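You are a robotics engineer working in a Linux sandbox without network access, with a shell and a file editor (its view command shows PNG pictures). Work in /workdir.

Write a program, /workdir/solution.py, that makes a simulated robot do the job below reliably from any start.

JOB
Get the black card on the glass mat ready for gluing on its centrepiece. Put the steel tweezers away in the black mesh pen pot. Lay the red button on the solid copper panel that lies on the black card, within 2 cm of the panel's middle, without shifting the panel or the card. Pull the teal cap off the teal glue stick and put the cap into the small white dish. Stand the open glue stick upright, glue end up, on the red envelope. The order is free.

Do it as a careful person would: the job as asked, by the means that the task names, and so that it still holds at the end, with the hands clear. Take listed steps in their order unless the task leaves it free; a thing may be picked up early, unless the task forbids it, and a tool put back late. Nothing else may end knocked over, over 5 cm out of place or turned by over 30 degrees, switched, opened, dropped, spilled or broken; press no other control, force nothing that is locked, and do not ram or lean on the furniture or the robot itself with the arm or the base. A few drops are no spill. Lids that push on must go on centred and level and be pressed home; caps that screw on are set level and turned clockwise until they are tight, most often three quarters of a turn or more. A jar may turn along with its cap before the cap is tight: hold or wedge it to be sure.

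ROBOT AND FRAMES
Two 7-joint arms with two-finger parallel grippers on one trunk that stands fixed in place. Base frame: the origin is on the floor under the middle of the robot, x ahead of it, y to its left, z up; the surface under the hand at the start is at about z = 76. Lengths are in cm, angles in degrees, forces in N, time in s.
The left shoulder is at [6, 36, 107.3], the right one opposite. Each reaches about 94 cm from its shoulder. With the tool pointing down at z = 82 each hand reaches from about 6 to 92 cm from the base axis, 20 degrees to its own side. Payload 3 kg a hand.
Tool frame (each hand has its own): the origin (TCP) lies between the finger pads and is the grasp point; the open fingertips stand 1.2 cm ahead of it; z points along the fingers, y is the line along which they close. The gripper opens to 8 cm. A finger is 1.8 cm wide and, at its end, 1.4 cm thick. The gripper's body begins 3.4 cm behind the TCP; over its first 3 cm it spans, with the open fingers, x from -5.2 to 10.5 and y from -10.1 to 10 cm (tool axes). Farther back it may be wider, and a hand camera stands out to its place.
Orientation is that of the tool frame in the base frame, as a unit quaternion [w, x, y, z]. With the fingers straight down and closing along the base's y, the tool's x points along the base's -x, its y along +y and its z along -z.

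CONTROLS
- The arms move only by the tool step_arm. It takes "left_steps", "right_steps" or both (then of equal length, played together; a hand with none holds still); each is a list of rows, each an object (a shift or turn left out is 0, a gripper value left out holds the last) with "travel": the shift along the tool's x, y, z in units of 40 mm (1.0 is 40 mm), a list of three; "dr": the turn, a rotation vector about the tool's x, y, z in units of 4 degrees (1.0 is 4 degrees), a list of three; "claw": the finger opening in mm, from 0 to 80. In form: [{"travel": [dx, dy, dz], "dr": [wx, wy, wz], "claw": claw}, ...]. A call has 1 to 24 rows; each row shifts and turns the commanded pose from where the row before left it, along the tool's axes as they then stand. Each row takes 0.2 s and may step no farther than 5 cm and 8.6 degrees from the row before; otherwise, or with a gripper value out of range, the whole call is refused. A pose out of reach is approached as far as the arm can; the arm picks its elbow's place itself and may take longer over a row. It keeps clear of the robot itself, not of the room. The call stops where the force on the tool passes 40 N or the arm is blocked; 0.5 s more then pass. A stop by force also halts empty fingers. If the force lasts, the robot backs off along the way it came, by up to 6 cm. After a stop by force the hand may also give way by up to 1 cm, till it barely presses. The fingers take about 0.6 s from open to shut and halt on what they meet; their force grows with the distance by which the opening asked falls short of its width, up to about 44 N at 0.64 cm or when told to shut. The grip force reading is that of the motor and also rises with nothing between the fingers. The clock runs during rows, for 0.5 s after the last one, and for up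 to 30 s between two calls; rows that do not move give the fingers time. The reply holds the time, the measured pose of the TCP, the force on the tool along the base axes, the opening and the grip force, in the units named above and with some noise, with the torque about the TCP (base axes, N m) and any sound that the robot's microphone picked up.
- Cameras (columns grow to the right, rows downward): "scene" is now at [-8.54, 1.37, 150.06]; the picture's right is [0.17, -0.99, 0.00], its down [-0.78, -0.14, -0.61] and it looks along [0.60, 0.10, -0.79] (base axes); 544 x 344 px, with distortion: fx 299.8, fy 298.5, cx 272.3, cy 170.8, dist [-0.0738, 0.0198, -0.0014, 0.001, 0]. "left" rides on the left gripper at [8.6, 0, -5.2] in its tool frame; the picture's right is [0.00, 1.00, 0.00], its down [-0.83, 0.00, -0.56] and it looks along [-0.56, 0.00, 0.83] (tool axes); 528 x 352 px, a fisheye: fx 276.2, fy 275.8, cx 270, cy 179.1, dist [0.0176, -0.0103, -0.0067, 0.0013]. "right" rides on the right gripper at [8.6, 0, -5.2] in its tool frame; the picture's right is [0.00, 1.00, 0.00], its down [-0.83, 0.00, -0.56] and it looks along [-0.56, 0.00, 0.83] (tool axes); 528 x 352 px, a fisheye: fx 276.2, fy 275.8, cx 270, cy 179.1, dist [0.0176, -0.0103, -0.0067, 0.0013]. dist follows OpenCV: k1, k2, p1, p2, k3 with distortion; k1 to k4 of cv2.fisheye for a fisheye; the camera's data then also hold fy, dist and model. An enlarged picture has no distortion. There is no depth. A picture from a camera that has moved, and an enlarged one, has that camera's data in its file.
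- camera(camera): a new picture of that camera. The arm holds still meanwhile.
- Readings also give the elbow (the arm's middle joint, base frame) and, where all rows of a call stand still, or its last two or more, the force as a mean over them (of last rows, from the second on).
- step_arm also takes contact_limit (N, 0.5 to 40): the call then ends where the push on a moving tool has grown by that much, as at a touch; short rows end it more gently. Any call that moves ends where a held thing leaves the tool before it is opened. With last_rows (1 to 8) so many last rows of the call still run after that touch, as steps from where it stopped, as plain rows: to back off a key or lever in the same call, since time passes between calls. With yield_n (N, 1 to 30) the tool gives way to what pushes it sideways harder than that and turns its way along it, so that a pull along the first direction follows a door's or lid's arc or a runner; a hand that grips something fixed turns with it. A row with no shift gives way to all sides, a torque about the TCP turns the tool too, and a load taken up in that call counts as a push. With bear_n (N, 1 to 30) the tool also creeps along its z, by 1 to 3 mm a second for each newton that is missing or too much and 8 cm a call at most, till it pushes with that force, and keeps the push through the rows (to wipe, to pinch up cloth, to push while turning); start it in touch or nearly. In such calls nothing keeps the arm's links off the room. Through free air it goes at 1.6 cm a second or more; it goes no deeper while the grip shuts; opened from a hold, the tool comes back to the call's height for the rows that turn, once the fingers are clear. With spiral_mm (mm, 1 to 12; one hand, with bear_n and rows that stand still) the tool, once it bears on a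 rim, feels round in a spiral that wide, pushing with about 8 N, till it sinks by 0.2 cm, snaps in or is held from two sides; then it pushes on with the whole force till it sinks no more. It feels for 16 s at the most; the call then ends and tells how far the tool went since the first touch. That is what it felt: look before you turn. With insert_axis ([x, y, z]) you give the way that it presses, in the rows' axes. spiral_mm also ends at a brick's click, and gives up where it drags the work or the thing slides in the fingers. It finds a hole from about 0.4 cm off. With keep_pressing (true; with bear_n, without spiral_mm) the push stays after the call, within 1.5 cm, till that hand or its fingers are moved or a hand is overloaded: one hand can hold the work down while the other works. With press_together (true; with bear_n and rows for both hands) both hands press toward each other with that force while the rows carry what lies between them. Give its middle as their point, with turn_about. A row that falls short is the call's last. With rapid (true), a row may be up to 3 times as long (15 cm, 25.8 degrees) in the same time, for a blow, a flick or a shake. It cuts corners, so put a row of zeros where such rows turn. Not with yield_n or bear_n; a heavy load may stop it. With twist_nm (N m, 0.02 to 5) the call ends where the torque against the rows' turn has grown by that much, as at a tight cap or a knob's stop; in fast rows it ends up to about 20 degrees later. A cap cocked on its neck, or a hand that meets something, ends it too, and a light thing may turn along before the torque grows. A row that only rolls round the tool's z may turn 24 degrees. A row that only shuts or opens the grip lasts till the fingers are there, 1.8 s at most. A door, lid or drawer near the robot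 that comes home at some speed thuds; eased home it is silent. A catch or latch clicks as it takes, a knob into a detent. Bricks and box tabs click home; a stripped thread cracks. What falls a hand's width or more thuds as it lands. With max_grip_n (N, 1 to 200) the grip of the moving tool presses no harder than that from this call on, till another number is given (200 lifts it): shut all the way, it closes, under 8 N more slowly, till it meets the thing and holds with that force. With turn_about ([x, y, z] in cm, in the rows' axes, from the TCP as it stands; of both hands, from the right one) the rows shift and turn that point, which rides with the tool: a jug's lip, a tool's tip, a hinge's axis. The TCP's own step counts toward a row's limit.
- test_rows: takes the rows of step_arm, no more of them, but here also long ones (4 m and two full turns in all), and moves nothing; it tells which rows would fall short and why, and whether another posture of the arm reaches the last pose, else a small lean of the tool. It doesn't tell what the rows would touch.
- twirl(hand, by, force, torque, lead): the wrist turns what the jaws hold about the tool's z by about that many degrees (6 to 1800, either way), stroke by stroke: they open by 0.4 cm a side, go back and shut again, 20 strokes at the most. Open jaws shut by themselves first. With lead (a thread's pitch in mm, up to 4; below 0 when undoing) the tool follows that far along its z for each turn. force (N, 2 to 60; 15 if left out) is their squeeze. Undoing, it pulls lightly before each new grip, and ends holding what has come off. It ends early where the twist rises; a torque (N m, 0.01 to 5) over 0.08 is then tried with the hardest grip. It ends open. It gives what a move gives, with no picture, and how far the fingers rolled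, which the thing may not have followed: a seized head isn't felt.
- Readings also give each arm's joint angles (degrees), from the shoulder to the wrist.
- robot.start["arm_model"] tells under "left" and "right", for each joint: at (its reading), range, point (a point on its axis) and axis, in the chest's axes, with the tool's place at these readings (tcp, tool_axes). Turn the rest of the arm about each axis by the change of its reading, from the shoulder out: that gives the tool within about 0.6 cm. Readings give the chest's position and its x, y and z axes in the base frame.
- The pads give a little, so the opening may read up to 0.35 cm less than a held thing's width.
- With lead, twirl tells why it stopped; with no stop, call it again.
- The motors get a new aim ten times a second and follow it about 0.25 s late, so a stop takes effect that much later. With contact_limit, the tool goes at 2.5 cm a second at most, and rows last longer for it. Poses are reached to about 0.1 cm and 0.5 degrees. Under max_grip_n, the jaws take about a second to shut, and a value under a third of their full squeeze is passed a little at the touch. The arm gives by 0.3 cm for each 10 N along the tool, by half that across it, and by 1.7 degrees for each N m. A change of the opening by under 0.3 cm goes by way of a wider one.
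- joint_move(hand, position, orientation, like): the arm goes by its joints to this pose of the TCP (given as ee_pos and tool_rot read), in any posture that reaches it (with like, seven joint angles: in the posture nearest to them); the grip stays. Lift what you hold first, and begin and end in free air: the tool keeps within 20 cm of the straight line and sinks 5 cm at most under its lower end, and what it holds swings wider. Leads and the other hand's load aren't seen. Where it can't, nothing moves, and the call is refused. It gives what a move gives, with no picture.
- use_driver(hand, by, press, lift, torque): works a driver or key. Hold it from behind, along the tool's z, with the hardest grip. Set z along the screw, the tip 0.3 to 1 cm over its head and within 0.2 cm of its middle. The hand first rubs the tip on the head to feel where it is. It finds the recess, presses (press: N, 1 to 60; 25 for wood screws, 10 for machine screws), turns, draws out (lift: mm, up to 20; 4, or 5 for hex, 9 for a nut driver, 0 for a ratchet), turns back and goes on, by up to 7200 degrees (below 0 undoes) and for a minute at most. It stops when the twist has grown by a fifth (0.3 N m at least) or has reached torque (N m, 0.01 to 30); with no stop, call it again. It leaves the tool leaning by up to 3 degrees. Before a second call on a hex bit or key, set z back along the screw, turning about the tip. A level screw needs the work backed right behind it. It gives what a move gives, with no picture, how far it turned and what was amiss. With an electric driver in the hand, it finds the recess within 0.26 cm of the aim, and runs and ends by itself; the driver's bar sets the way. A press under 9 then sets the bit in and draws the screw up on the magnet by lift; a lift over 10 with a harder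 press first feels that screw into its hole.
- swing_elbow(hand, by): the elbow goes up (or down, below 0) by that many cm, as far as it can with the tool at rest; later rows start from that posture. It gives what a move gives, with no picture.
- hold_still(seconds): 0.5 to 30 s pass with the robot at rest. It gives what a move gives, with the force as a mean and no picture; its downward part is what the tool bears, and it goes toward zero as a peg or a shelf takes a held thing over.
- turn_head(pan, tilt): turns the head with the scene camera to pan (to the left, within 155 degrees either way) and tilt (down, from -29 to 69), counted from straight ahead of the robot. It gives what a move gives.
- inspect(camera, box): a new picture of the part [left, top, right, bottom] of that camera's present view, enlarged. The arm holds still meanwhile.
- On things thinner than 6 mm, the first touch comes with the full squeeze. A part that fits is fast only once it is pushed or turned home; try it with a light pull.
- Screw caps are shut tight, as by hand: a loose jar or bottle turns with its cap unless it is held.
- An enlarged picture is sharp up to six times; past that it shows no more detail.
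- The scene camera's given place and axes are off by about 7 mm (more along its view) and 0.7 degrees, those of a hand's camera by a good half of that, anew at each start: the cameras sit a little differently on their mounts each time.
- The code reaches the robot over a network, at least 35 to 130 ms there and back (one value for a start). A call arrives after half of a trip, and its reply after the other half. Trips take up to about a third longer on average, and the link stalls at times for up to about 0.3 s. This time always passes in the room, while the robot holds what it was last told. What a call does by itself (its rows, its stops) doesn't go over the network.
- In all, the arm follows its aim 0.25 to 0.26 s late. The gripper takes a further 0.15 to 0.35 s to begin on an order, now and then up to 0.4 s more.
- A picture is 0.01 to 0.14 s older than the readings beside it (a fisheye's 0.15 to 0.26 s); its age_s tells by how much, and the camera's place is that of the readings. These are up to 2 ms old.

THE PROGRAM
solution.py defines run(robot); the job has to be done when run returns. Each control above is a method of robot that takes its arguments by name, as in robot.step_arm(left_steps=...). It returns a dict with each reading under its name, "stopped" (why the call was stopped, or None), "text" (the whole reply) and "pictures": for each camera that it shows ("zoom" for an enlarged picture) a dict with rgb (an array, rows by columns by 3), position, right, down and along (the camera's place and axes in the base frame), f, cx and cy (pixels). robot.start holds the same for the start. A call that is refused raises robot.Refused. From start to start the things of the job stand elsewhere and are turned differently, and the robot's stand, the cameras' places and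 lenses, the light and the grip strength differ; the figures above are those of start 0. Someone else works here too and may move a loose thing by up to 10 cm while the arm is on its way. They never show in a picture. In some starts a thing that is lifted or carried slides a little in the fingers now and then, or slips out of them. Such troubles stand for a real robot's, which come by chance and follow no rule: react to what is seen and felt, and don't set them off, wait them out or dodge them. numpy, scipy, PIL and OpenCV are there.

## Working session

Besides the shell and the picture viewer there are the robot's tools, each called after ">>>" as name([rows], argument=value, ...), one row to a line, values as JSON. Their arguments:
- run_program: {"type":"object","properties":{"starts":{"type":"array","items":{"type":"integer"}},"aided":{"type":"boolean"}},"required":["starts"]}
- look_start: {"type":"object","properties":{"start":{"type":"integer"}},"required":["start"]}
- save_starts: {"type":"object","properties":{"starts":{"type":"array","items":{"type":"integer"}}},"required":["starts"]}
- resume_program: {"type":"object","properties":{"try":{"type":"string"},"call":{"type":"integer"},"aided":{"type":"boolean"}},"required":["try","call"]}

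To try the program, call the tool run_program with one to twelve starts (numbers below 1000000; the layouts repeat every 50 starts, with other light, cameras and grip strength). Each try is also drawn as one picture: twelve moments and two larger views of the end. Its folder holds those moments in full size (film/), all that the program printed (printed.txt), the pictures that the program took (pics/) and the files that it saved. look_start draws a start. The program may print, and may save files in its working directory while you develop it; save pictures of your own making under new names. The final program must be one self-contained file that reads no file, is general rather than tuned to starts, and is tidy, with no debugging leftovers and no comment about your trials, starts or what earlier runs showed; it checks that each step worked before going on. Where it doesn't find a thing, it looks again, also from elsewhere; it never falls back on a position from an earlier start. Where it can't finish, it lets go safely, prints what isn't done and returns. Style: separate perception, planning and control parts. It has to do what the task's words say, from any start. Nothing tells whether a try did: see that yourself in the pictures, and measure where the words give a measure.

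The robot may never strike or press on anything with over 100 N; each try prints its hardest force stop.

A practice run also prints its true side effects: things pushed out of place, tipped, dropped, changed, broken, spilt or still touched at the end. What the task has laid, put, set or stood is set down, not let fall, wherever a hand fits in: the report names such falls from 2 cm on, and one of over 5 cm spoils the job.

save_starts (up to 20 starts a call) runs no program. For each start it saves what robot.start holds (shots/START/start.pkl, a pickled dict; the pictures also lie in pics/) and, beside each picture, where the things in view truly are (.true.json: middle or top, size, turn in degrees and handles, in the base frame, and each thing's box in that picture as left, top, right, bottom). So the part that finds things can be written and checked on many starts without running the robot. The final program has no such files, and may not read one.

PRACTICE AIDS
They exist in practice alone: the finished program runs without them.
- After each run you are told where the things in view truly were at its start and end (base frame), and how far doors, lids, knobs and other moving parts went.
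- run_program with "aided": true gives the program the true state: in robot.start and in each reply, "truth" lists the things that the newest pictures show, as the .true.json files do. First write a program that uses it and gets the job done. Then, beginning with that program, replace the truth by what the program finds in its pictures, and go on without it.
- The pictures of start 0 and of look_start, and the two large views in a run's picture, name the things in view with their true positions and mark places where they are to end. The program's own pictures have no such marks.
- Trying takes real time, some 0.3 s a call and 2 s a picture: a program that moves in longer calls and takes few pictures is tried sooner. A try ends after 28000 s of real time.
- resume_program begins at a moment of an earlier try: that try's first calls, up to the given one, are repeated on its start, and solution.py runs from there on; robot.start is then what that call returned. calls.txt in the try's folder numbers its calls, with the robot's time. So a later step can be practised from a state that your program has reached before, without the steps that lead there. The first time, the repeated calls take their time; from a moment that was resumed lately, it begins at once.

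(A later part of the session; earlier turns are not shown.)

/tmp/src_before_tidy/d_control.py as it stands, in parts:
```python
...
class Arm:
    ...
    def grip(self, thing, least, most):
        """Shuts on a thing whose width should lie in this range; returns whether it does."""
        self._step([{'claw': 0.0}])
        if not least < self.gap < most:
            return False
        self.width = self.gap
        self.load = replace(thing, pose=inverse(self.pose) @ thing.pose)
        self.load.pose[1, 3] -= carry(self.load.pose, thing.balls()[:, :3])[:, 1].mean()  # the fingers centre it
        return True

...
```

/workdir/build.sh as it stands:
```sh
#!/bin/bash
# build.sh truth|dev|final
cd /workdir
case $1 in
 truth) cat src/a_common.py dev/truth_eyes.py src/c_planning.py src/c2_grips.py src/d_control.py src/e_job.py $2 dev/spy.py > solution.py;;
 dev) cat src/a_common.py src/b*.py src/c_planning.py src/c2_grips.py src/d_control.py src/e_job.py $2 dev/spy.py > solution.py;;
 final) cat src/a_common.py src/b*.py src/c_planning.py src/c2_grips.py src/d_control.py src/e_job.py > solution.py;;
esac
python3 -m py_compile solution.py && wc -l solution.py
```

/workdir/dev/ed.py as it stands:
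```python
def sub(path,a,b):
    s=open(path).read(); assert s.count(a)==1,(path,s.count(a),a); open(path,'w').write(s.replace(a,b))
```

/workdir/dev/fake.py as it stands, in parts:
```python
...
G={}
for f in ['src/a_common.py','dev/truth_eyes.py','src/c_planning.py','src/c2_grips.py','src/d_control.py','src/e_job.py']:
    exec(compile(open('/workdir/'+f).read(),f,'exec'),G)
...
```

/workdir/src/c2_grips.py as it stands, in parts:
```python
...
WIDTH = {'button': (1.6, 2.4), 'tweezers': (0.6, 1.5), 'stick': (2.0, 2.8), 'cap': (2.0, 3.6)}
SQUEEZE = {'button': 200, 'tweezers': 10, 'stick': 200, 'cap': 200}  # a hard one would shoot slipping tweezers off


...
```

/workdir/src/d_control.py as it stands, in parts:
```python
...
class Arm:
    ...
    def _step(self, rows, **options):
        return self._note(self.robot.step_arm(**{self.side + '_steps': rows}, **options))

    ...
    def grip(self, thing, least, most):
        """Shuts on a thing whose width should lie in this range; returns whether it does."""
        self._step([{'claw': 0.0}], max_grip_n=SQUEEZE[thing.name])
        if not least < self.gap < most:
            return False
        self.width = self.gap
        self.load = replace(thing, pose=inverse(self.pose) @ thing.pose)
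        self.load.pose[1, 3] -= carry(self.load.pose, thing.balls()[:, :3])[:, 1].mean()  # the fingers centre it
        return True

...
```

```bash
cd /workdir && cat src/a_common.py src/b5_eyes.py
```

```text
"""Gets a card ready for gluing: button on the copper panel, tweezers in the pen pot,
glue stick opened and stood on the envelope, its cap in the dish.

The parts, in order: the things and their measures, perception (pictures to poses),
planning (poses to collision-free motions), control (motions to robot calls), and the job.
Lengths are in cm, angles in degrees, forces in N; a pose is a 4 x 4 matrix in the base frame.
"""
import copy
import itertools
import time
from dataclasses import dataclass, field, replace
from functools import cached_property, partial

import cv2
import numpy as np
from scipy.optimize import least_squares
from scipy.spatial.transform import Rotation

# ======================================================================================
# The things and their measures
# ======================================================================================

DESK = 76.0
MAT = DESK + 0.5
DESK_EDGE = 46.2                        # from the mat's middle to the desk's near edge
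WORK_AREA = (12.0, 104.0, -46.0, 54.0)  # x from, x to, y from, y to

BUTTON_RADIUS, BUTTON_HEIGHT = 1.06, 0.38
TWEEZERS_LENGTH, TWEEZERS_HEIGHT = 12.0, 0.55
STICK_RADIUS, STICK_SHOULDER, STICK_LENGTH, GLUE_RADIUS = 1.22, 6.4, 8.7, 0.92
CAP_RADIUS, CAP_LENGTH = 1.25, 3.3
CAPPED_LENGTH = STICK_SHOULDER + CAP_LENGTH
POT_RADIUS, POT_FOOT_RADIUS, POT_HEIGHT, POT_FLOOR = 4.0, 3.65, 9.8, 0.35
PEN_RADIUS, PEN_LENGTH = 0.5, 14.1
DISH_RADIUS, DISH_FLOOR_RADIUS, DISH_HEIGHT, DISH_FLOOR = 5.5, 3.3, 2.4, 0.8
PANEL_SIZE, ENVELOPE_SIZE, MAT_SIZE = (11.7, 7.8), (16.2, 11.4), (61.0, 38.0)

X, Y, Z = np.eye(3)


@dataclass
class Thing:
    """Where a thing is.

    The origin is the middle of its underside, except for the tweezers and the cap (their
    middle). The tweezers' x points to the handle, the stick's z to its glue end and the
    cap's z to its closed end.
    """
    name: str
    pose: np.ndarray
    capped: bool = False                      # of the stick
    pens: list = field(default_factory=list)  # of the pot: (foot, top) of each pen
    evidence: float = 0.0                     # of the lying cap or stick: that its ends have been told apart

    @property
    def at(self):
        return self.pose[:3, 3]

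    @property
    def upright(self):
        return abs(self.pose[2, 2]) > 0.8

    @property
    def lying(self):
        """Whether it is a long thing on its side."""
        return self.upright if self.name == 'tweezers' else not self.upright

    def balls(self):
        """Its bulk as rows of x, y, z, radius in its own frame."""
        if self.name == 'button':
            return np.array([[0.8 * np.cos(a), 0.8 * np.sin(a), 0.2, 0.25] for a in np.arange(8) * np.pi / 4])
        if self.name == 'tweezers':
            return np.array([[x, 0, 0, np.interp(x, [-6, -2, 1, 6], [0.1, 0.6, 0.65, 0.4])]
                             for x in np.linspace(-5.9, 5.6, 13)])
        if self.name == 'cap':
            return np.array([[0, 0, z, CAP_RADIUS] for z in (-0.6, 0.6)])
        length = CAPPED_LENGTH if self.capped else STICK_LENGTH
        return np.array([[0, 0, z, CAP_RADIUS] for z in np.linspace(1.1, length - 1.1, 7)])


class Setback(Exception):
    """A step did not work; the job goes on from what is then seen and felt."""


class LostSight(Setback):
    """A thing is no longer where it was believed to be."""


class Slip(LostSight):
    """A thing has left the fingers; thing is where it was held last."""

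    def __init__(self, thing):
        super().__init__(f'the {thing.name} slipped out of the fingers')
        self.thing = thing


def unit(v):
    return np.asarray(v, float) / np.linalg.norm(v, axis=-1, keepdims=True)


def heading(angle):
    a = np.radians(angle)
    return np.stack([np.cos(a), np.sin(a), np.zeros_like(a)], -1)


def shift(offset):
    pose = np.eye(4)
    pose[:3, 3] = offset
    return pose


def turn(axis, angle):
    pose = np.eye(4)
    pose[:3, :3] = Rotation.from_rotvec(axis * angle, degrees=True).as_matrix()
    return pose


def as_pose(numbers):
    """Three shifts and a rotation vector as a pose; stacks give stacks."""
    numbers = np.asarray(numbers, float)
    poses = np.broadcast_to(np.eye(4), numbers.shape[:-1] + (4, 4)).copy()
    poses[..., :3, :3] = Rotation.from_rotvec(numbers[..., 3:], degrees=True).as_matrix()
    poses[..., :3, 3] = numbers[..., :3]
    return poses


def frame(origin, z, x):
    """The pose with this origin and z axis, and its x axis as near to x as can be."""
    z = unit(z)
    x = unit(x - z * np.dot(x, z))
    pose = shift(origin)
    pose[:3, :3] = np.stack([x, np.cross(z, x), z], 1)
    return pose


def backed(pose, distance):
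    return pose @ shift(-distance * Z)


def lifted(pose, height):
    return shift(height * Z) @ pose


def inverse(pose):
    return np.linalg.inv(pose)


def carry(poses, points):
    """Points (k, 3) of a frame, for one pose or a stack of them, in the base frame."""
    return points @ np.swapaxes(poses[..., :3, :3], -1, -2) + poses[..., None, :3, 3]


def apart(a, b):
    """Distance and angle between two poses."""
    angle = np.degrees(Rotation.from_matrix(a[:3, :3].T @ b[:3, :3]).magnitude())
    return np.linalg.norm(a[:3, 3] - b[:3, 3]), angle


def level_distance(a, b):
    return np.linalg.norm(np.asarray(a)[..., :2] - np.asarray(b)[..., :2], axis=-1)


def between(a, b, shares):
    """Poses along the straight way from pose a to pose b."""
    shares = np.asarray(shares, float)[:, None]
    swing = Rotation.from_matrix(a[:3, :3].T @ b[:3, :3]).as_rotvec()
    poses = np.tile(np.eye(4), (len(shares), 1, 1))
    poses[:, :3, :3] = a[:3, :3] @ Rotation.from_rotvec(swing * shares).as_matrix()
    poses[:, :3, 3] = a[:3, 3] + (b[:3, 3] - a[:3, 3]) * shares
    return poses


def distance_to_rod(points, a, b):
    along = np.clip((points - a) @ (b - a) / ((b - a) @ (b - a)), 0, 1)
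    return np.linalg.norm(points - a - along[..., None] * (b - a), axis=-1)


def box_points(low, high, spacing):
    """Points all over the faces of a box."""
    ticks = [np.linspace(a, b, max(2, int(np.ceil((b - a) / spacing)) + 1)) for a, b in zip(low, high)]
    points = np.array(list(itertools.product(*ticks)))
    return points[(np.isclose(points, low) | np.isclose(points, high)).any(1)]


# The hand in its tool frame, as boxes (low corner, high corner).
FINGERTIP = 1.2
HAND_BOXES = [
    ((-2.1, -10.3, -6.5), (2.1, 10.3, -3.5)),    # body, front
    ((-2.9, -10.3, -12.5), (2.9, 10.3, -6.5)),   # body, back
    ((-2.4, -8.8, -15.3), (2.4, 8.8, -12.5)),    # wrist grip
    ((-5.2, -1.8, -8.4), (-3.0, 1.8, -4.6)),     # block
    ((7.4, -1.3, -8.4), (10.5, 1.3, -5.3)),      # camera
    ((2.9, -0.6, -9.8), (7.4, 0.6, -7.8)),       # its bracket
]


def finger_boxes(gap):
    boxes = []
    for side in (-1, 1):
        for inner, outer, back, front in ((0.0, 1.4, -1.0, FINGERTIP), (0.8, 2.7, -3.5, -1.0)):
            y0, y1 = sorted((side * (gap / 2 + inner), side * (gap / 2 + outer)))
            boxes.append(((-0.9, y0, back), (0.9, y1, front)))
    return boxes




# ---- Finding the things ---------------------------------------------------------------

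BALL = unit([d for d in itertools.product((-1, 0, 1), repeat=3) if any(d)])


def ball_bodies(balls):
    return list(balls[:, None, :3] + balls[:, None, 3:] * BALL)


def hand_bodies(pose, gap):
    """The fingers with their links, and the front of the hand in slices, as convex bodies."""
    boxes = [((-2.1, y, -6.5), (2.1, y + 1.5, -3.5)) for y in np.arange(-10.5, 10, 1.5)] + finger_boxes(gap)
    boxes += [((-0.9, side * (gap / 2 + 1.6), -3.5), (0.9, side * (gap / 2 + 3.6), -2.0)) for side in (-1, 1)]
    return [carry(pose, np.array(list(itertools.product(*zip(low, high))))) for low, high in boxes]


def shape_of(thing, held=False):
    name = thing.name if thing.name != 'stick' else 'capped stick' if thing.capped else 'open stick'
    return SHAPES['lying ' + name if thing.name in ('stick', 'cap') and not (thing.upright or held) else name]


def forms_of(name):
    """The ways in which a thing may be found: standing or lying, with or without its cap."""
    poses = [np.eye(4), turn(Y, 90)] if name in ('stick', 'cap') else [np.eye(4)]
    return [Thing(name, pose, capped) for pose in poses for capped in (False, True)[:1 + (name == 'stick')]]


def resting(pose, shape, level):
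    """The pose nearest to this one in which the shape rests at a level."""
    swing = pose[:3, :3] @ shape.rest[:3, :3].T
    yaw = np.degrees(np.arctan2(swing[1, 0] - swing[0, 1], swing[0, 0] + swing[1, 1]))
    rested = turn(Z, yaw if len(shape.yaws) > 1 else 0) @ shape.rest
    rested[:3, 3] = pose[0, 3], pose[1, 3], level + shape.rest[2, 3]
    return rested


def bodies_of(thing):
    """The convex bodies that a thing hides."""
    pens = [(np.array(ends)[:, None] + (PEN_RADIUS + 0.2) * BALL).reshape(-1, 3) for ends in thing.pens]
    return [carry(thing.pose, shape_of(thing).hull)] + pens


def find_pens(views, pot, before):
    """(foot, top) of each pen in the pot. They lean as they did before unless the views tell otherwise."""
    poses = shift(pot.at) @ PEN_POSES
    lines = carry(poses, rod(0 * Z, PEN_LENGTH * Z, 6))
    red, yellow = (colour_likeness(views, patches, poses) for patches in PEN_PATCHES)
    if before is not None:
        same = np.array(before.pens) + pot.at - before.at
        near = [np.abs(lines[:, [0, -1]] - pen).max((1, 2)) < 0.7 for pen in same]
        if all(likeness.max() < 0.6 or colour_likeness(views, patches[:1], poses[close]).max() > 0.55
               for likeness, patches, close in zip((red, yellow), PEN_PATCHES, near)):
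            return [tuple(pen) for pen in same]
    reds, yellows = np.argsort(-red)[:150], np.argsort(-yellow)[:150]
    gaps = np.linalg.norm(lines[reds, None] - lines[yellows], axis=-1).min(-1)
    together = red[reds, None] + yellow[yellows] - (gaps < 1.7 * PEN_RADIUS)
    i, j = np.unravel_index(together.argmax(), together.shape)
    return [tuple(lines[best, [0, -1]]) for best in (reds[i], yellows[j])]


def cap_evidence(view, cap):
    """That the lying cap's z points to its closed end, which is lighter toward its top; the hollow end is darker."""
    axis, evidence = cap.pose[:3, 2], 0.0
    across = rod(-0.4 * np.cross(axis, Z), 0.4 * np.cross(axis, Z), 7)
    for way in (1, -1):
        end = cap.at + way * axis * CAP_LENGTH / 2
        facing = way * axis @ unit(view.eye - end)
        pixels = view.project(np.array([end + across + 0.25 * Z, end + across - 0.55 * Z]))
        if facing > 0.33 and view.sample(view.open, pixels).min() > 0.5:
            upper, lower = np.median(view.sample(view.rgb, pixels).mean(-1), 1) + 1
            evidence += way * facing ** 2 * np.clip(np.log(upper / lower) + 0.06, -0.3, 0.3)
    return evidence


def label_evidence(view, stick):
    """That the lying capped stick's z points to its cap: only the other half bears the white label."""
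    angles, shades, shown = np.arange(-110, 111, 5), [], True
    outward = heading(180 + angles)[:, None] @ stick.pose[:3, :3].T
    for low, high in ((1.9, 3.5), (CAPPED_LENGTH - 3.5, CAPPED_LENGTH - 1.9)):
        places = carry(stick.pose, topside(STICK_RADIUS, low, high, angles))
        pixels, facing = view.project(places), (outward * unit(view.eye - places)).sum(-1)
        shades.append(np.log(np.median(view.sample(view.rgb[..., 0], pixels), 1) + 10))
        shown &= ((facing > 0.4) & (view.sample(view.open, pixels) > 0.5)).all(1)
    contrast = shades[0] - shades[1]
    return (np.sign(contrast) * ramp(np.abs(contrast), 0.25, 0.7) * shown).mean()


def tell_ends_apart(views, thing, before):
    """The lying cap or capped stick the right way round, by all that has been seen of it in this place."""
    weigh, middle = (cap_evidence, 0.0) if thing.name == 'cap' else (label_evidence, CAPPED_LENGTH / 2)
    evidence = sum(view.trust(thing.at) * weigh(view, thing) for view in views)
    if before is not None and level_distance(*(t.at + middle * t.pose[:3, 2] for t in (before, thing))) < 1.5:
        evidence += (before.evidence + 0.001) * (before.pose[:3, 2] @ thing.pose[:3, 2])
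    reverse = shift(2 * middle * Z) @ turn(X, 180)
    return replace(thing, pose=thing.pose @ reverse if evidence < 0 else thing.pose, evidence=abs(evidence))


def fit_lengthwise(views, held, slide=0.0):
    """The pose and likeness of the held stick or tweezers, if they have slid by about so much along themselves."""
    axis = Z if held.name == 'stick' else X
    shape = replace(shape_of(held, held=True), least_seen=0.3, crispness=0.6)
    start = held.pose @ shift(slide * axis)
    return refine(views, shape, start, start, np.r_[axis, 0, 0, 0][None], 0.4, stiffness=0.03)


class Eyes:
    """Takes pictures with the hands' cameras and finds the things in them."""

    NEAR = 14.0   # how far a close look searches around the place where a thing was
    SIGHT = 22.0  # beyond this, a close look sees a thing at too flat an angle to tell its place

    def __init__(self, robot, arms):
        self.robot, self.arms = robot, arms
        self.cameras = {arm: Camera() for arm in arms}
        self.mat = None

    def take(self, arm):
        """A view without the robot itself in it."""
        time.sleep(0.3)  # a picture is older than the readings beside it
        view = View(self.robot.camera(camera=arm.side)['pictures'][arm.side], self.cameras[arm])
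        bodies = hand_bodies(arm.pose, arm.gap)
        for other in self.arms:
            if other is not arm:
                bodies += hand_bodies(other.pose, other.gap) + ball_bodies(other.model.all_balls(other.posture))
        return view.without(bodies)

    def loads(self):
        return [body for arm in self.arms if arm.load for body in bodies_of(arm.held())]

    def level(self, points, dish=None):
        """The height of the desk, the mat or the dish's floor under points."""
        local = (points - self.mat[:3, 3]) @ self.mat[:3, :2]
        levels = np.where((np.abs(local) < np.divide(MAT_SIZE, 2)).all(-1), MAT, DESK)
        if dish is not None:
            levels = np.where(level_distance(points, dish.at) < DISH_RADIUS - 0.5, dish.at[2] + DISH_FLOOR, levels)
        return levels

    def area(self, around=None, strip=False):
        """The desk's middle part or the bare strip all along its near edge, or what of them lies near a point."""
        x, y, _ = self.mat[:3, 3]
        strip = strip or around is not None and not -50 < around[1] - y < 40
        depth, right, left = (-11, 88, 80) if strip else (22, 50, 40)
        low, high = np.array([x - DESK_EDGE + 0.3, y - right]), np.array([x + depth, y + left])
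        if around is not None:
            low, high = np.maximum(low, around[:2] - self.NEAR), np.minimum(high, around[:2] + self.NEAR)
        return low[0], high[0], low[1], high[1]

    def calibrate(self, views):
        """Learns the cameras' colours and mounts and the mat's place, once. Returns whether these are known."""
        if self.mat is None:
            for camera in self.cameras.values():
                balance_colours(views, camera)
            mat, likeness = locate(views, SHAPES['mat'], WORK_AREA, lambda points: MAT)
            if likeness < SHAPES['mat'].enough:
                return False
            self.mat = mat
            align_mounts(views, list(self.cameras.values()), self.level)
            self.mat = refine(views, SHAPES['mat'], mat, mat, level_motions(SHAPES['mat']), 0.8)[0]
        return True

    def best_fit(self, views, forms, areas, things, wariness=0.0):
        """The thing in whichever of its forms fits best, if any fits well enough. things: what is believed."""
        before, fits = things.get(forms[0].name), []
        dish = things.get('dish') if forms[0].name in ('cap', 'button') else None
        for form, area in itertools.product(forms, areas):
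            shape = shape_of(form)
            alike = before is not None and (before.capped, before.upright) == (form.capped, form.upright)
            expected = resting(before.pose, shape, self.level(before.at, dish)) if alike else None
            pose, likeness = locate(views, shape, area, lambda points: self.level(points, dish), expected)
            margin = likeness - shape.enough - 0.2 * (before is not None and before.capped != form.capped)
            if pose is not None and margin > wariness:
                fits.append((margin, replace(form, pose=pose)))
        return max(fits, key=lambda fit: fit[0])[1] if fits else None

    def find(self, views, forms, areas, believed, found, wariness=0.0):
        """One thing, or None. believed: the things as they were; found: those that these views have shown."""
        name = forms[0].name
        before, things = believed.get(name), {**believed, **found}
        if name == 'tweezers' and before is not None and not before.upright and 'pot' in believed and 'pot' in things:
            # The mesh hides tweezers that were stood in the pot: they are there unless they lie elsewhere.
            fallen = self.best_fit(views, forms_of(name), areas, things)
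            return fallen or replace(before, pose=shift(things['pot'].at - believed['pot'].at) @ before.pose)
        thing = self.best_fit(views, forms, areas, things, wariness)
        if thing is not None and name == 'pot':
            thing.pens = find_pens(views, thing, before)
        if thing is not None and thing.lying and (name == 'cap' or thing.capped):
            thing = tell_ends_apart(views, thing, before)
        return thing

    def survey(self, views, believed, held, strays, guess):
        """All the things that the views show, the tall ones first since they hide others.

        strays: the things that may have rolled to the desk's ends. With guess, a poorer fit will do;
        a close look has to bear it out before the thing is touched.
        """
        views, found = [view.without(self.loads()) for view in views], {'mat': Thing('mat', self.mat)}
        for name in ('pot', 'stick', 'dish', 'cap', 'envelope', 'panel', 'button', 'tweezers'):
            if name in held or name == 'cap' and 'stick' in found and found['stick'].capped:
                continue
            areas = [self.area(), self.area(strip=True)] if name in strays else [self.area()]
            wariness = -0.15 if guess else 0.06 * (name in strays)
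            thing = self.find(views, forms_of(name), areas, believed, found, wariness)
            if thing is not None:
                found[name] = thing
                if name in ('pot', 'stick', 'cap'):
                    views = [view.without(bodies_of(thing)) for view in views]
        return found

    def close_look(self, arm, name, believed):
        """The named thing, if a new picture shows it near its place, and the tall things that have been moved."""
        view, found = self.take(arm).without(self.loads()), {}
        for other in ('pot', 'stick', name):
            if other in believed:
                before = believed[other]
                thing = self.find([view], [before], [self.area(before.at)], believed, found)
                if thing is not None and (other == name or level_distance(thing.at, before.at) > 2.0
                                          and level_distance(thing.at, view.eye) < self.SIGHT):
                    found[other] = thing
                view = view.without(bodies_of(found.get(other, before)))
            if other == name:
                break
        return found

    def look_at_load(self, holder, taker):
        """The stick or the tweezers as they really lie in the holder's fingers: they may have slid lengthwise."""
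        held = holder.held()
        pose, _ = fit_lengthwise([self.take(holder), self.take(taker)], held)
        if held.name == 'stick' and apart(pose, held.pose)[0] < 0.75:
            return holder.load  # the height of the grip is known better than the pictures tell it
        return replace(held, pose=inverse(holder.pose) @ pose)

    def hangs_low(self, arm):
        """Whether the held stick is seen far lower in the fingers than it was gripped."""
        views, held = [self.take(arm)], arm.held()
        return fit_lengthwise(views, held, -2.7)[1] > fit_lengthwise(views, held)[1]
```

```bash
cd /workdir && python3 - <<'E'
import sys; sys.path.insert(0,'dev')
from ed import sub
sub('src/c2_grips.py',"SQUEEZE = {'button': 200, 'tweezers': 10, 'stick': 200, 'cap': 200}  # a hard one would shoot slipping tweezers off\n","")
sub('src/d_control.py',"self._step([{'claw': 0.0}], max_grip_n=SQUEEZE[thing.name])","self._step([{'claw': 0.0}])")
E
diff -r src_bak_0700 src | head -20; ls runs | tail -30; grep -l "missed the tweezers" runs/*/printed.txt runs/*/*/printed.txt 2>/dev/null; cat dev/only_tw.py; cat dev/spy.py
```

```text
diff -r src_bak_0700/c2_grips.py src/c2_grips.py
12c12
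< WIDTH = {'button': (1.6, 2.4), 'tweezers': (0.45, 1.5), 'stick': (2.0, 2.8), 'cap': (2.0, 3.6)}
---
> WIDTH = {'button': (1.6, 2.4), 'tweezers': (0.6, 1.5), 'stick': (2.0, 2.8), 'cap': (2.0, 3.6)}
diff -r src_bak_0700/e_job.py src/e_job.py
39a40
>         self.unsure = set()  # what the last survey did not show clearly
41c42
<         self.dead_ends = {arm: [] for arm in self.arms}  # postures that an arm did not get to
---
>         self.dead_ends = {arm: [] for arm in self.arms}  # postures that an arm did not get to, or saw nothing from
164a166,167
>             if effort != 'guess':
>                 self.unsure = missing
194,195c197,200
<                     raise LostSight(f'the {name} is not in sight')
<                 doubtful = not seen and attempt < 2  # if it is there each time from afar, the fingers only hide it
---
>                     self.dead_ends[arm].append(arm.posture)
038_start551
038_start554
038_start556
038_start559
038_start562
038_start566
038_start571
038_start578
039_start600
039_start601
039_start602
039_start603
039_start604
039_start605
039_start606
039_start607
039_start608
039_start609
039_start610
039_start611
040_start562
041_start562
042_start562
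043_start276
043_start551
043_start562
044_start562
045_start605
046_start562
047_start562

# ---- dev: only the tweezers
class _End(Exception): pass
_ww,_sd,_w=Job.wants_work,Job.set_down,Job.work
Job.wants_work=lambda s,name: name=='tweezers' and _ww(s,name)
def _set(s,arm,pose):
    n=arm.load.name; _sd(s,arm,pose)
    if is_done('tweezers',s.things): raise _End
def _work(s):
    try: _w(s)
    except _End: pass
Job.set_down,Job.work,Job.finish=_set,_work,lambda s:None
# ---- dev: log every call
import pickle, time, traceback
np.set_printoptions(precision=2,suppress=True,linewidth=200)
_NAMES={'button':'button','tweezers':'steel craft tweezers','pot':'pen pot','stick':'glue stick','cap':'glue stick cap','dish':'small dish','panel':'copper spacer panel','envelope':'red envelope'}
class Spy:
    def __init__(s,robot):
        s.r=robot; s.start=robot.start; s.Refused=robot.Refused; s.n=0; s.log=open('calls.log','w'); s.shots=[]; s.job=None; s.state=dict(robot.start); s.seen={}; s.t0=time.process_time()
    def __getattr__(s,name):
        f=getattr(s.r,name)
        def g(**kw):
            s.n+=1
            try: rep=f(**kw)
            except s.Refused as e:
                s.log.write(f'{s.n} {name} REFUSED {e}\n'); print(f'[{s.n}] REFUSED {name} {e}'); raise
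            s.state.update(rep)
            who=kw.get('hand') or ('left' if 'left_steps' in kw else 'right' if 'right_steps' in kw else None)
            stack=[fr.name for fr in traceback.extract_stack()[:-1] if fr.name not in ('<module>','run','_step','_run','<lambda>')][-4:]
            line=f'{s.n} t={s.state["time_s"]} {name} {">".join(stack)}'
            if who: line+=f' {who} {rep[who+"_ee_pos"]} gap {rep[who+"_finger_gap"]} F {rep[who+"_contact_force"]} J {[round(j) for j in rep[who+"_joint angles"]]} {rep["stopped"] or ""} {rep.get("heard","")}'
            T={t['name']:t for t in rep.get('truth',[])} if rep.get('pictures') else {}
            if rep.get('heard') and rep['heard']!='pop': print(f'[{s.n}] heard {rep["heard"]}')
            if rep.get('pictures'):
                loads={a.side:(a.load.name,a.load.pose.copy(),a.load.capped) for a in s.job.arms if a.load} if s.job else {}
                s.shots.append(dict(n=s.n,kw=kw,stack=stack,pictures=rep['pictures'],truth=T,loads=loads,state={k:v for k,v in s.state.items() if k not in('pictures','truth','text','arm_model')}))
                for side,(nm,pose,_) in loads.items():
                    t=T.get(_NAMES[nm])
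                    if t:
                        tool=read_pose(s.state,side); mid=pose[:3,3]+pose[:3,2]*{'stick':4.35,'button':0.2}.get(nm,0)
                        err=(inverse(tool)@np.r_[t['centre'],1])[:3]-mid
                        line+=f' | {nm} in {side}: off {err} tilt {t["tilt"]}'
                        if np.abs(err).max()>0.4: print(f'[{s.n}] ~~ {nm} in {side} off {err} tilt {t["tilt"]}')
                for nm,t in T.items():
                    if nm in s.seen and np.linalg.norm(np.array(t['centre'])-s.seen[nm])>0.25 and nm not in [_NAMES[k] for k in ('button','tweezers','stick','cap')]+['tweezer leg'] and 'gel pen' not in nm and 'copper o' not in nm and 'chip' not in nm: print(f'[{s.n}] ~~ {nm} moved {s.seen[nm]} -> {t["centre"]}')
                    s.seen[nm]=np.array(t['centre'])
            s.log.write(line+'\n'); s.log.flush()
            return rep
        return g
def _watch(spy):
    # compares what the eyes report with the truth
    def truth_of(): 
        T={}
        for sh in spy.shots: T.update(sh['truth'])
        return T
    def report(kind,found):
        T=truth_of(); out=[]
        for n,th in found.items():
            t=T.get(_NAMES.get(n))
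            if t is None: continue
            mid=th.at+th.pose[:3,2]*(4.35 if n=='stick' else 0); e=level_distance(mid,t['centre'])
            if e>0.5 and (n!='tweezers' or th.upright): out.append(f'{n} seen {mid} true {t["centre"]}')
            if n=='tweezers' and th.upright and th.pose[:3,0]@heading(t['yaw']+180.)<0.995: out.append(f'tweezers turn off {th.pose[:3,0]} yaw {t["yaw"]}')
        if out: print(f'[{spy.n}] ~~ {kind}:','; '.join(out))
        return found
    s0,c0,l0=Eyes.survey,Eyes.close_look,locate
    Eyes.survey=lambda s,*a: report('survey',s0(s,*a)); Eyes.close_look=lambda s,*a: report('look',c0(s,*a))
    def loc(views,shape,*a):
        r=l0(views,shape,*a); spy.log.write(f'     locate {shape.colour} {round(shape.reach,1)} {len(shape.yaws)} {None if r[0] is None else r[0][:3,3]} {r[1]:.2f} / {shape.enough:.2f}\n'); return r
    globals()['locate']=loc
def run(robot):
    spy=Spy(robot)
    if 'locate' in globals(): _watch(spy)
    import builtins; globals()['print']=lambda *a: builtins.print(*a) if str(a[0]).startswith('[') else builtins.print(f'[{spy.n}]',*a)
    try:
        spy.job=job=Job(spy); job.work(); job.finish()
    finally:
        for sh in spy.shots:
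            for p in sh['pictures'].values(): p['rgb']=cv2.imencode('.png',p['rgb'])[1]
        pickle.dump(dict(shots=spy.shots,arm_model=robot.start.get('arm_model')),open('shots.pkl','wb'))
        print('cpu',round(time.process_time()-spy.t0,1))
```

```bash
cd /workdir && grep -H "pick>grip" runs/0[34]*/calls.log | awk '{for(i=1;i<=NF;i++) if($i=="gap" && $(i+1)<0.75) print $1,$2,$(i+1)}' | head -20; grep -l "missed the" runs/*/printed.txt; cat dev/t62.py
```

```text
runs/033_start424/calls.log:159 t=394.5 0.66
runs/012_start5/printed.txt
runs/014_start9/printed.txt
import sys,glob,os,re,collections
lo=int(sys.argv[1]); tot=0
for p in sorted(glob.glob('/workdir/runs/0*/printed.txt')):
    d=os.path.basename(os.path.dirname(p))
    if int(d[:3])<lo: continue
    L=open(p).read().splitlines(); tot+=1
    ev=[]
    for i,l in enumerate(L):
        m=re.search(r'the (\w+) (slipped|slid)',l)
        if m and '!!' not in ''.join(L[max(0,i-4):i]): ev.append(m.group(1)+('' if m.group(2)=='slipped' else '~')+'@'+l.split(']')[0][1:])
    nd=[l.split('NOT done: ')[1][:16] for l in L if 'NOT done' in l]
    if ev or nd: print(d,'F' if any('!!' in l for l in L) else ' ',ev,nd)
print(tot)
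```

```bash
cd /workdir && grep -H "grip " runs/0[2-4]*/calls.log | awk '{for(i=1;i<=NF;i++) if($i=="gap" && $(i+1)<1.55) print $4,$(i+1)}' | sort | uniq -c | sort -k2,2 -k3,3n | head -70; sed -n 1,60p runs/033_start424/printed.txt
```

```text
      1 _run_code>work>pick>grip 0.66
      2 _run_code>work>pick>grip 1.12
      1 _run_code>work>pick>grip 1.13
     12 _run_code>work>pick>grip 1.14
     10 _run_code>work>pick>grip 1.15
     17 _run_code>work>pick>grip 1.16
      9 _run_code>work>pick>grip 1.17
     11 _run_code>work>pick>grip 1.18
      6 _run_code>work>pick>grip 1.19
      3 _run_code>work>pick>grip 1.2
      1 _work>work>pick>grip 1.14
      1 _work>work>pick>grip 1.15
      2 _work>work>pick>grip 1.17
      2 carry_on>hand_over_tweezers>meet>grip 0.84
      2 carry_on>hand_over_tweezers>meet>grip 0.85
      9 carry_on>hand_over_tweezers>meet>grip 0.86
     13 carry_on>hand_over_tweezers>meet>grip 0.87
     11 carry_on>hand_over_tweezers>meet>grip 0.88
      6 carry_on>hand_over_tweezers>meet>grip 0.89
     16 carry_on>hand_over_tweezers>meet>grip 0.9
      8 carry_on>hand_over_tweezers>meet>grip 0.91
      1 carry_on>hand_over_tweezers>meet>grip 0.92
      2 carry_on>hand_over_tweezers>meet>grip 0.93
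      4 hand_over_tweezers>meet>_grip>grip 0.88
      2 hand_over_tweezers>meet>_grip>grip 0.9
      3 hand_over_tweezers>meet>_grip>grip 0.92
      1 work>pick>_grip>grip 1.14
      3 work>pick>_grip>grip 1.15
      2 work>pick>_grip>grip 1.16
      1 work>pick>_grip>grip 1.17
      2 work>pick>_grip>grip 1.19
[30] holding the button
[31] !! forced slip of button  [51.2 19.5 79.5]
[33] setback: the button slipped out of the fingers
[64] holding the button
[74] set the button down
[86] holding the tweezers
[102] !! forced slip of tweezers  [ 43.6 -10.6  97. ]
[103] heard thud, thud
[104] setback: the tweezers slipped out of the fingers
[154] ~~ look: tweezers seen [ 52.41 -13.24  76.28] true [52.9, -13.4, 76.3]
[160] holding the tweezers
[166] ~~ tweezers in right off [ 0.06 -0.08  0.64] tilt 30
[167] ~~ tweezers in right off [ 0.06 -0.08  0.64] tilt 30
[178] ~~ tweezers in left off [-0.57  0.04  0.41] tilt 90
[181] ~~ tweezers in left off [-0.54 -0.04  0.38] tilt 90
[186] set the tweezers down
[197] !! forced slip of stick capped [40.2 -8.  79.4]
[199] setback: the stick slipped out of the fingers
[225] ~~ look: stick seen [42.01  0.74 77.25] true [42.5, 0.9, 77.5]
[227] ~~ look: stick seen [41.81  0.69 77.25] true [42.5, 0.9, 77.5]
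[230] holding the stick
[235] ~~ stick in right off [ 0.47 -0.03 -0.46] tilt 4
[237] ~~ stick in right off [ 0.55 -0.05 -0.48] tilt 4
[242] set the stick down
[250] holding the stick
[262] pulled the cap off
[271] set the stick down
[274] !! forced slip of cap  [52.4 -0.4 91.4]
[275] heard thud
[276] setback: the cap slipped out of the fingers
[303] things have changed on the way to the cap; planning anew
[308] things have changed on the way to the cap; planning anew
[316] holding the cap
[320] things have changed on the way to the dish; planning anew
[325] things have changed on the way to the dish; planning anew
[335] set the cap down
[357] done: the button on the middle of the copper panel
[357] done: the tweezers in the pen pot
[357] done: the open glue stick upright on the envelope
[357] done: the cap in the dish
[357] cpu 225.6
```

```bash
cd /workdir && python3 dev/t62.py 30; for d in runs/04[0-7]*; do echo == $d; grep -v "^\[.*\] ~~" $d/printed.txt | head -30 | cut -c1-150; done 2>/dev/null | head -170
```

```text
031_start276   ['tweezers@71'] ['the tweezers in ']
031_start351   ['stick@87'] ['the open glue st', 'the cap in the d']
033_start405 F [] ['the open glue st', 'the cap in the d']
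033_start408 F [] ['the open glue st', 'the cap in the d']
034_start408   ['button@30', 'button@62', 'stick@136', 'stick@165'] ['the open glue st', 'the cap in the d']
035_start408   [] ['the tweezers in ']
036_start453 F [] ['the open glue st']
036_start458 F ['stick@374'] ['the open glue st']
036_start470 F [] ['the open glue st']
037_start527   ['cap@141'] []
038_start551 F ['tweezers@70'] []
038_start559 F ['stick@92', 'stick@122'] []
038_start562 F ['tweezers@74'] ['the tweezers in ']
038_start566 F ['stick@108'] []
039_start603   ['button@31'] []
040_start562   [] ['the tweezers in ', 'the open glue st', 'the cap in the d']
78
== runs/040_start562
[26] setback: the tweezers is not in sight
[50] setback: the tweezers is not in sight
[74] setback: the tweezers is not in sight
[98] things have changed on the way to the tweezers; planning anew
[102] things have changed on the way to the tweezers; planning anew
[105] things have changed on the way to the tweezers; planning anew
[109] things have changed on the way to the tweezers; planning anew
[112] things have changed on the way to the tweezers; planning anew
[112] setback: could not get lined up with the tweezers
[116] things have changed on the way to the tweezers; planning anew
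[119] things have changed on the way to the tweezers; planning anew
[123] things have changed on the way to the tweezers; planning anew
[126] things have changed on the way to the tweezers; planning anew
[130] things have changed on the way to the tweezers; planning anew
[131] setback: could not get lined up with the tweezers
[133] things have changed on the way to the tweezers; planning anew
[137] things have changed on the way to the tweezers; planning anew
[140] things have changed on the way to the tweezers; planning anew
[144] things have changed on the way to the tweezers; planning anew
[147] things have changed on the way to the tweezers; planning anew
[147] setback: could not get lined up with the tweezers
[151] setback: touched something on the way to the tweezers
[171] done: the button on the middle of the copper panel
[171] NOT done: the tweezers in the pen pot
[171] NOT done: the open glue stick upright on the envelope
[171] NOT done: the cap in the dish
[171] cpu 243.5
== runs/041_start562
164.9 165.5 grip left [43.86, 4.42, 87.94] 0.89 25.2 None 
165.9 166.5 open right [43.89, -0.33, 86.32] 2.97 0.0 None 
167.7 167.9 move right [44.14, -5.2, 93.94] 2.97 0.1 None 
171.4 170.2 swing right [55.79, -35.63, 96.59] 2.97 0.1 True 
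173.6 172.4 swing right [35.63, -53.66, 99.5] 2.97 0.0 True 
178.9 176.0 move left [32.5, 2.65, 101.61] 0.89 25.3 None 
0.89 2.97 None
0.89 2.97 None
0.89 2.97 None
== runs/042_start562
178.9 180.7 move left [23.45, 1.84, 101.71] 0.89 24.7 None 
0.89 2.94 None
0.89 2.94 None
0.89 2.94 None
== runs/043_start276
[30] holding the button
[40] set the button down
[52] holding the tweezers
[81] set the tweezers down
[81] cpu 54.9
== runs/043_start551
[30] holding the button
[41] set the button down
[53] holding the tweezers
[80] set the tweezers down
[80] cpu 63.3
== runs/043_start562
[32] holding the button
[42] set the button down
[54] holding the tweezers
[71] things have changed on the way to the pot; planning anew
[81] set the tweezers down
[81] cpu 51.9
== runs/044_start562
laps 10
178.9 276.9 move left [33.14, 2.81, 101.56] 0.01 19.4 stopped in row 3 (left hand): the held thing left the tool; the commanded pose is now the measur
0.01 2.94 None
0.01 2.94 None
0.01 2.94 None
== runs/045_start605
laps 24
182.8 444.6 move left [51.8, 4.56, 88.05] 0.85 43.7 None 
0.85 3.03 None
0.85 3.03 None
0.85 3.03 None
== runs/046_start562
[26] setback: the tweezers is not in sight
[49] setback: the tweezers is not in sight
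[78] things have changed on the way to the tweezers; planning anew
[86] holding the tweezers
[105] things have changed on the way to the pot; planning anew
[116] set the tweezers down
[116] cpu 77.5
== runs/047_start562
laps 2
178.9 201.0 move left [39.03, 3.72, 101.56] 0.0 19.3 stopped in row 10 (left hand): the held thing left the tool; the commanded pose is now the measur
0.0 2.94 None
0.0 2.94 None
0.0 2.94 None
```

```bash
cd /workdir && ls runs/044_start562 runs/047_start562; tail -8 runs/044_start562/calls.txt | cut -c1-200; tail -5 runs/047_start562/calls.txt | cut -c1-200; grep -n "tweezers" runs/038_start562/printed.txt | head -20; grep "grip " runs/038_start562/calls.log runs/046_start562/calls.log | cut -c1-170
```

```text
runs/044_start562:
calls.txt
film
film.png
printed.txt
solution.py

runs/047_start562:
calls.txt
film
film.png
printed.txt
solution.py
91 261.5 s step_arm
92 266.3 s step_arm
93 271.1 s step_arm
94 275.9 s step_arm
95 276.9 s step_arm
96 278.5 s hold_still
97 280.1 s hold_still
98 281.6 s hold_still
78 198.5 s step_arm
79 201.0 s step_arm
80 202.6 s hold_still
81 204.2 s hold_still
82 205.8 s hold_still
4:[59] holding the tweezers
6:[74] setback: the tweezers slipped out of the fingers
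7:[119] ~~ survey: tweezers seen [60.67 21.   76.78] true [59.4, 20.1, 77.1]
8:[125] setback: the tweezers is not in sight
9:[169] ~~ survey: tweezers seen [60.81 21.05 76.78] true [59.4, 20.1, 77.1]
23:[232] setback: the tweezers is not in sight
24:[252] ~~ survey: tweezers seen [60.64 20.78 76.78] true [59.4, 20.1, 77.1]
25:[257] setback: the tweezers is not in sight
26:[276] ~~ survey: tweezers seen [60.72 20.95 76.78] true [59.4, 20.1, 77.1]
27:[281] setback: the tweezers is not in sight
28:[300] ~~ survey: tweezers seen [60.63 20.84 76.78] true [59.4, 20.1, 77.1]
29:[305] setback: the tweezers is not in sight
30:[349] ~~ survey: tweezers seen [60.76 21.05 76.78] true [59.4, 20.1, 77.1]
31:[355] setback: the tweezers is not in sight
32:[374] ~~ survey: tweezers seen [60.73 20.89 76.78] true [59.4, 20.1, 77.1]
34:[375] NOT done: the tweezers in the pen pot
runs/038_start562/calls.log:36 t=97.0 step_arm work>pick>_grip>grip right [27.35, 6.78, 77.47] gap 2.02 F [-0.4, -0.5, 0.9] J [41, 32, 20, 123, -6, 50, -160]  
runs/038_start562/calls.log:58 t=142.1 step_arm work>pick>_grip>grip right [71.74, -11.86, 77.7] gap 1.15 F [-0.1, -0.5, 1.1] J [15, 50, 6, 88, -7, 42, -34]  
runs/038_start562/calls.log:69 t=164.9 step_arm hand_over_tweezers>meet>_grip>grip left [43.85, 4.39, 88.02] gap 0.88 F [1.2, 1.0, 0.6] J [13, 12, 14, 143, 100, 49, 28]  
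runs/038_start562/calls.log:176 t=459.6 step_arm work>pick>_grip>grip right [39.95, -17.88, 84.52] gap 2.34 F [0.8, 0.0, 1.0] J [8, 16, 8, 137, 32, 65, 22]  
runs/038_start562/calls.log:177 t=460.8 step_arm _run_code>work>pick>_grip right [39.95, -17.88, 84.52] gap 3.13 F [1.1, -0.8, 0.1] J [8, 16, 8, 137, 32, 65, 22]  
runs/038_start562/calls.log:179 t=463.5 step_arm _run_code>work>pick>_grip right [39.94, -17.9, 86.7] gap 2.28 F [0.3, -0.7, -0.4] J [8, 13, 7, 137, 31, 68, 23]  
runs/038_start562/calls.log:191 t=490.9 step_arm work>pick>_grip>grip right [40.03, -17.71, 84.62] gap 2.34 F [-0.1, -0.5, 0.0] J [8, 16, 8, 137, 31, 66, 23]  
runs/038_start562/calls.log:201 t=510.3 step_arm pull_cap>meet>_grip>grip left [44.1, 19.96, 84.1] gap 2.43 F [0.3, -0.1, 0.5] J [-5, 20, 4, 146, 84, 70, 15]  
runs/046_start562/calls.log:85 t=396.1 step_arm _work>work>pick>grip left [66.7, 18.78, 77.98] gap 1.17 F [0.0, 0.5, 0.9] J [11, 38, 3, 114, -50, 16, -100]  
runs/046_start562/calls.log:96 t=416.9 step_arm carry_on>hand_over_tweezers>meet>grip right [43.91, -3.83, 87.93] gap 0.89 F [-2.0, 0.6, 1.1] J [14, 13, 15, 143, 101, 48,
```

```bash
cd /workdir && ./build.sh dev dev/only_tw.py
```

```text
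2203 solution.py
```

View /workdir/runs/044_start562/film.png

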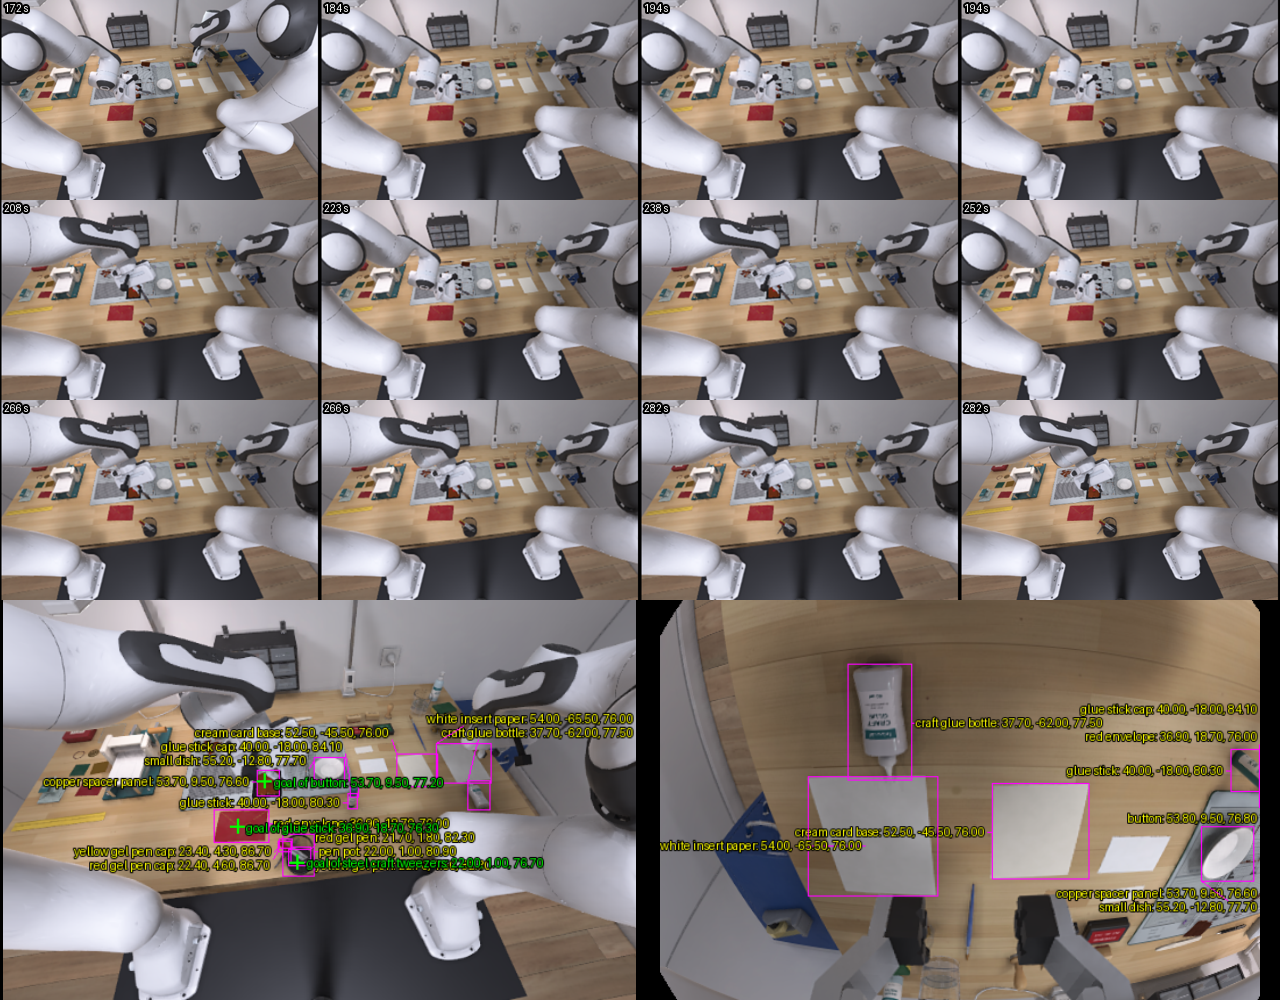

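>>> resume_program(try="044_start562", call=98, aided=true)

```text
start 562: the program ran to its end; ended at 437 s after 68 calls; force stops 0; side effects: none; picture: runs/048_start562/film.png
truly, at the start (base frame, cm): steel craft tweezers middle [71.6, -12.2, 76.8], turned -122.0 degrees; pen pot middle [22.0, 1.0, 80.9], turned 75.0 degrees; button middle [22.5, 8.7, 76.2], turned 98.0 degrees; copper spacer panel middle [53.7, 9.5, 76.6], turned -93.0 degrees; glue stick middle [40.0, -18.0, 80.3], turned -90.0 degrees; small dish middle [55.2, -12.8, 77.7], turned -55.0 degrees; red envelope middle [36.9, 18.7, 76.0], turned -96.0 degrees; glue stick cap middle [40.0, -18.0, 84.1], turned -90.0 degrees; black card panel middle [53.7, 9.7, 76.5], turned -94.0 degrees; clear glue cap middle [67.7, 21.1, 78.1], turned -90.0 degrees; glass craft mat middle [64.1, 9.7, 76.2], turned -90.0 degrees; yellow gel pen cap middle [23.4, 4.3, 86.8], turned 75.0 degrees; copper art deco frame middle [54.6, -0.4, 76.5], turned -95.0 degrees; red gel pen cap middle [22.4, 4.6, 86.7], turned 75.0 degrees; copper tree base middle [73.0, 16.0, 76.6], turned -63.0 degrees; white background panel middle [56.5, -30.0, 76.0], turned -92.0 degrees
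truly, at the end (base frame, cm): pen pot middle [22.0, 1.0, 80.9], turned 75.0 degrees; button middle [53.8, 9.5, 76.8], turned 10.0 degrees; copper spacer panel middle [53.7, 9.5, 76.6], turned -93.0 degrees; glue stick middle [40.0, -18.0, 80.3], turned -90.0 degrees; small dish middle [55.2, -12.8, 77.7], turned -55.0 degrees; red envelope middle [36.9, 18.7, 76.0], turned -96.0 degrees; yellow gel pen cap middle [23.3, 4.4, 86.7], turned 75.0 degrees; red gel pen cap middle [22.3, 4.6, 86.8], turned 75.0 degrees; tweezer leg middle [24.2, 2.9, 82.4], turned to -0.0 degrees (shut 0.0, open 4.0); yellow gel pen middle [22.6, 1.6, 82.2], turned 75.0 degrees; red gel pen middle [21.6, 1.8, 82.3], turned 75.0 degrees; craft glue bottle middle [37.7, -62.0, 77.5], turned -90.0 degrees; glue stick cap middle [40.0, -18.0, 84.1], turned -90.0 degrees; cream card base middle [52.5, -45.5, 76.0], turned -88.0 degrees; white insert paper middle [54.0, -65.5, 76.0]; copper art deco frame middle [54.6, -0.4, 76.5], turned -95.0 degrees
truly, parts that move: tweezer leg turns from 0 (shut) to 4 (open) degrees: -0 at the start, -0 to -0 on the way, -0 at the end; sliding press bed slides from 0 (shut) to 170 (open) mm: 0 at the start, 0 to 0 on the way, 0 at the end; press crank turns from 0 (shut) to 360 (open) degrees: 0 at the start, 0 to 0 on the way, 0 at the end
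[23] ~~ survey: tweezers seen [45.03  5.54 76.78] true [43.5, 3.9, 76.5]; tweezers turn off [-0.71 -0.71  0.  ] yaw -135.0
[26] things have changed on the way to the tweezers; planning anew
[33] things have changed on the way to the tweezers; planning anew
[42] holding the tweezers
[68] set the tweezers down
[68] cpu 41.6
```

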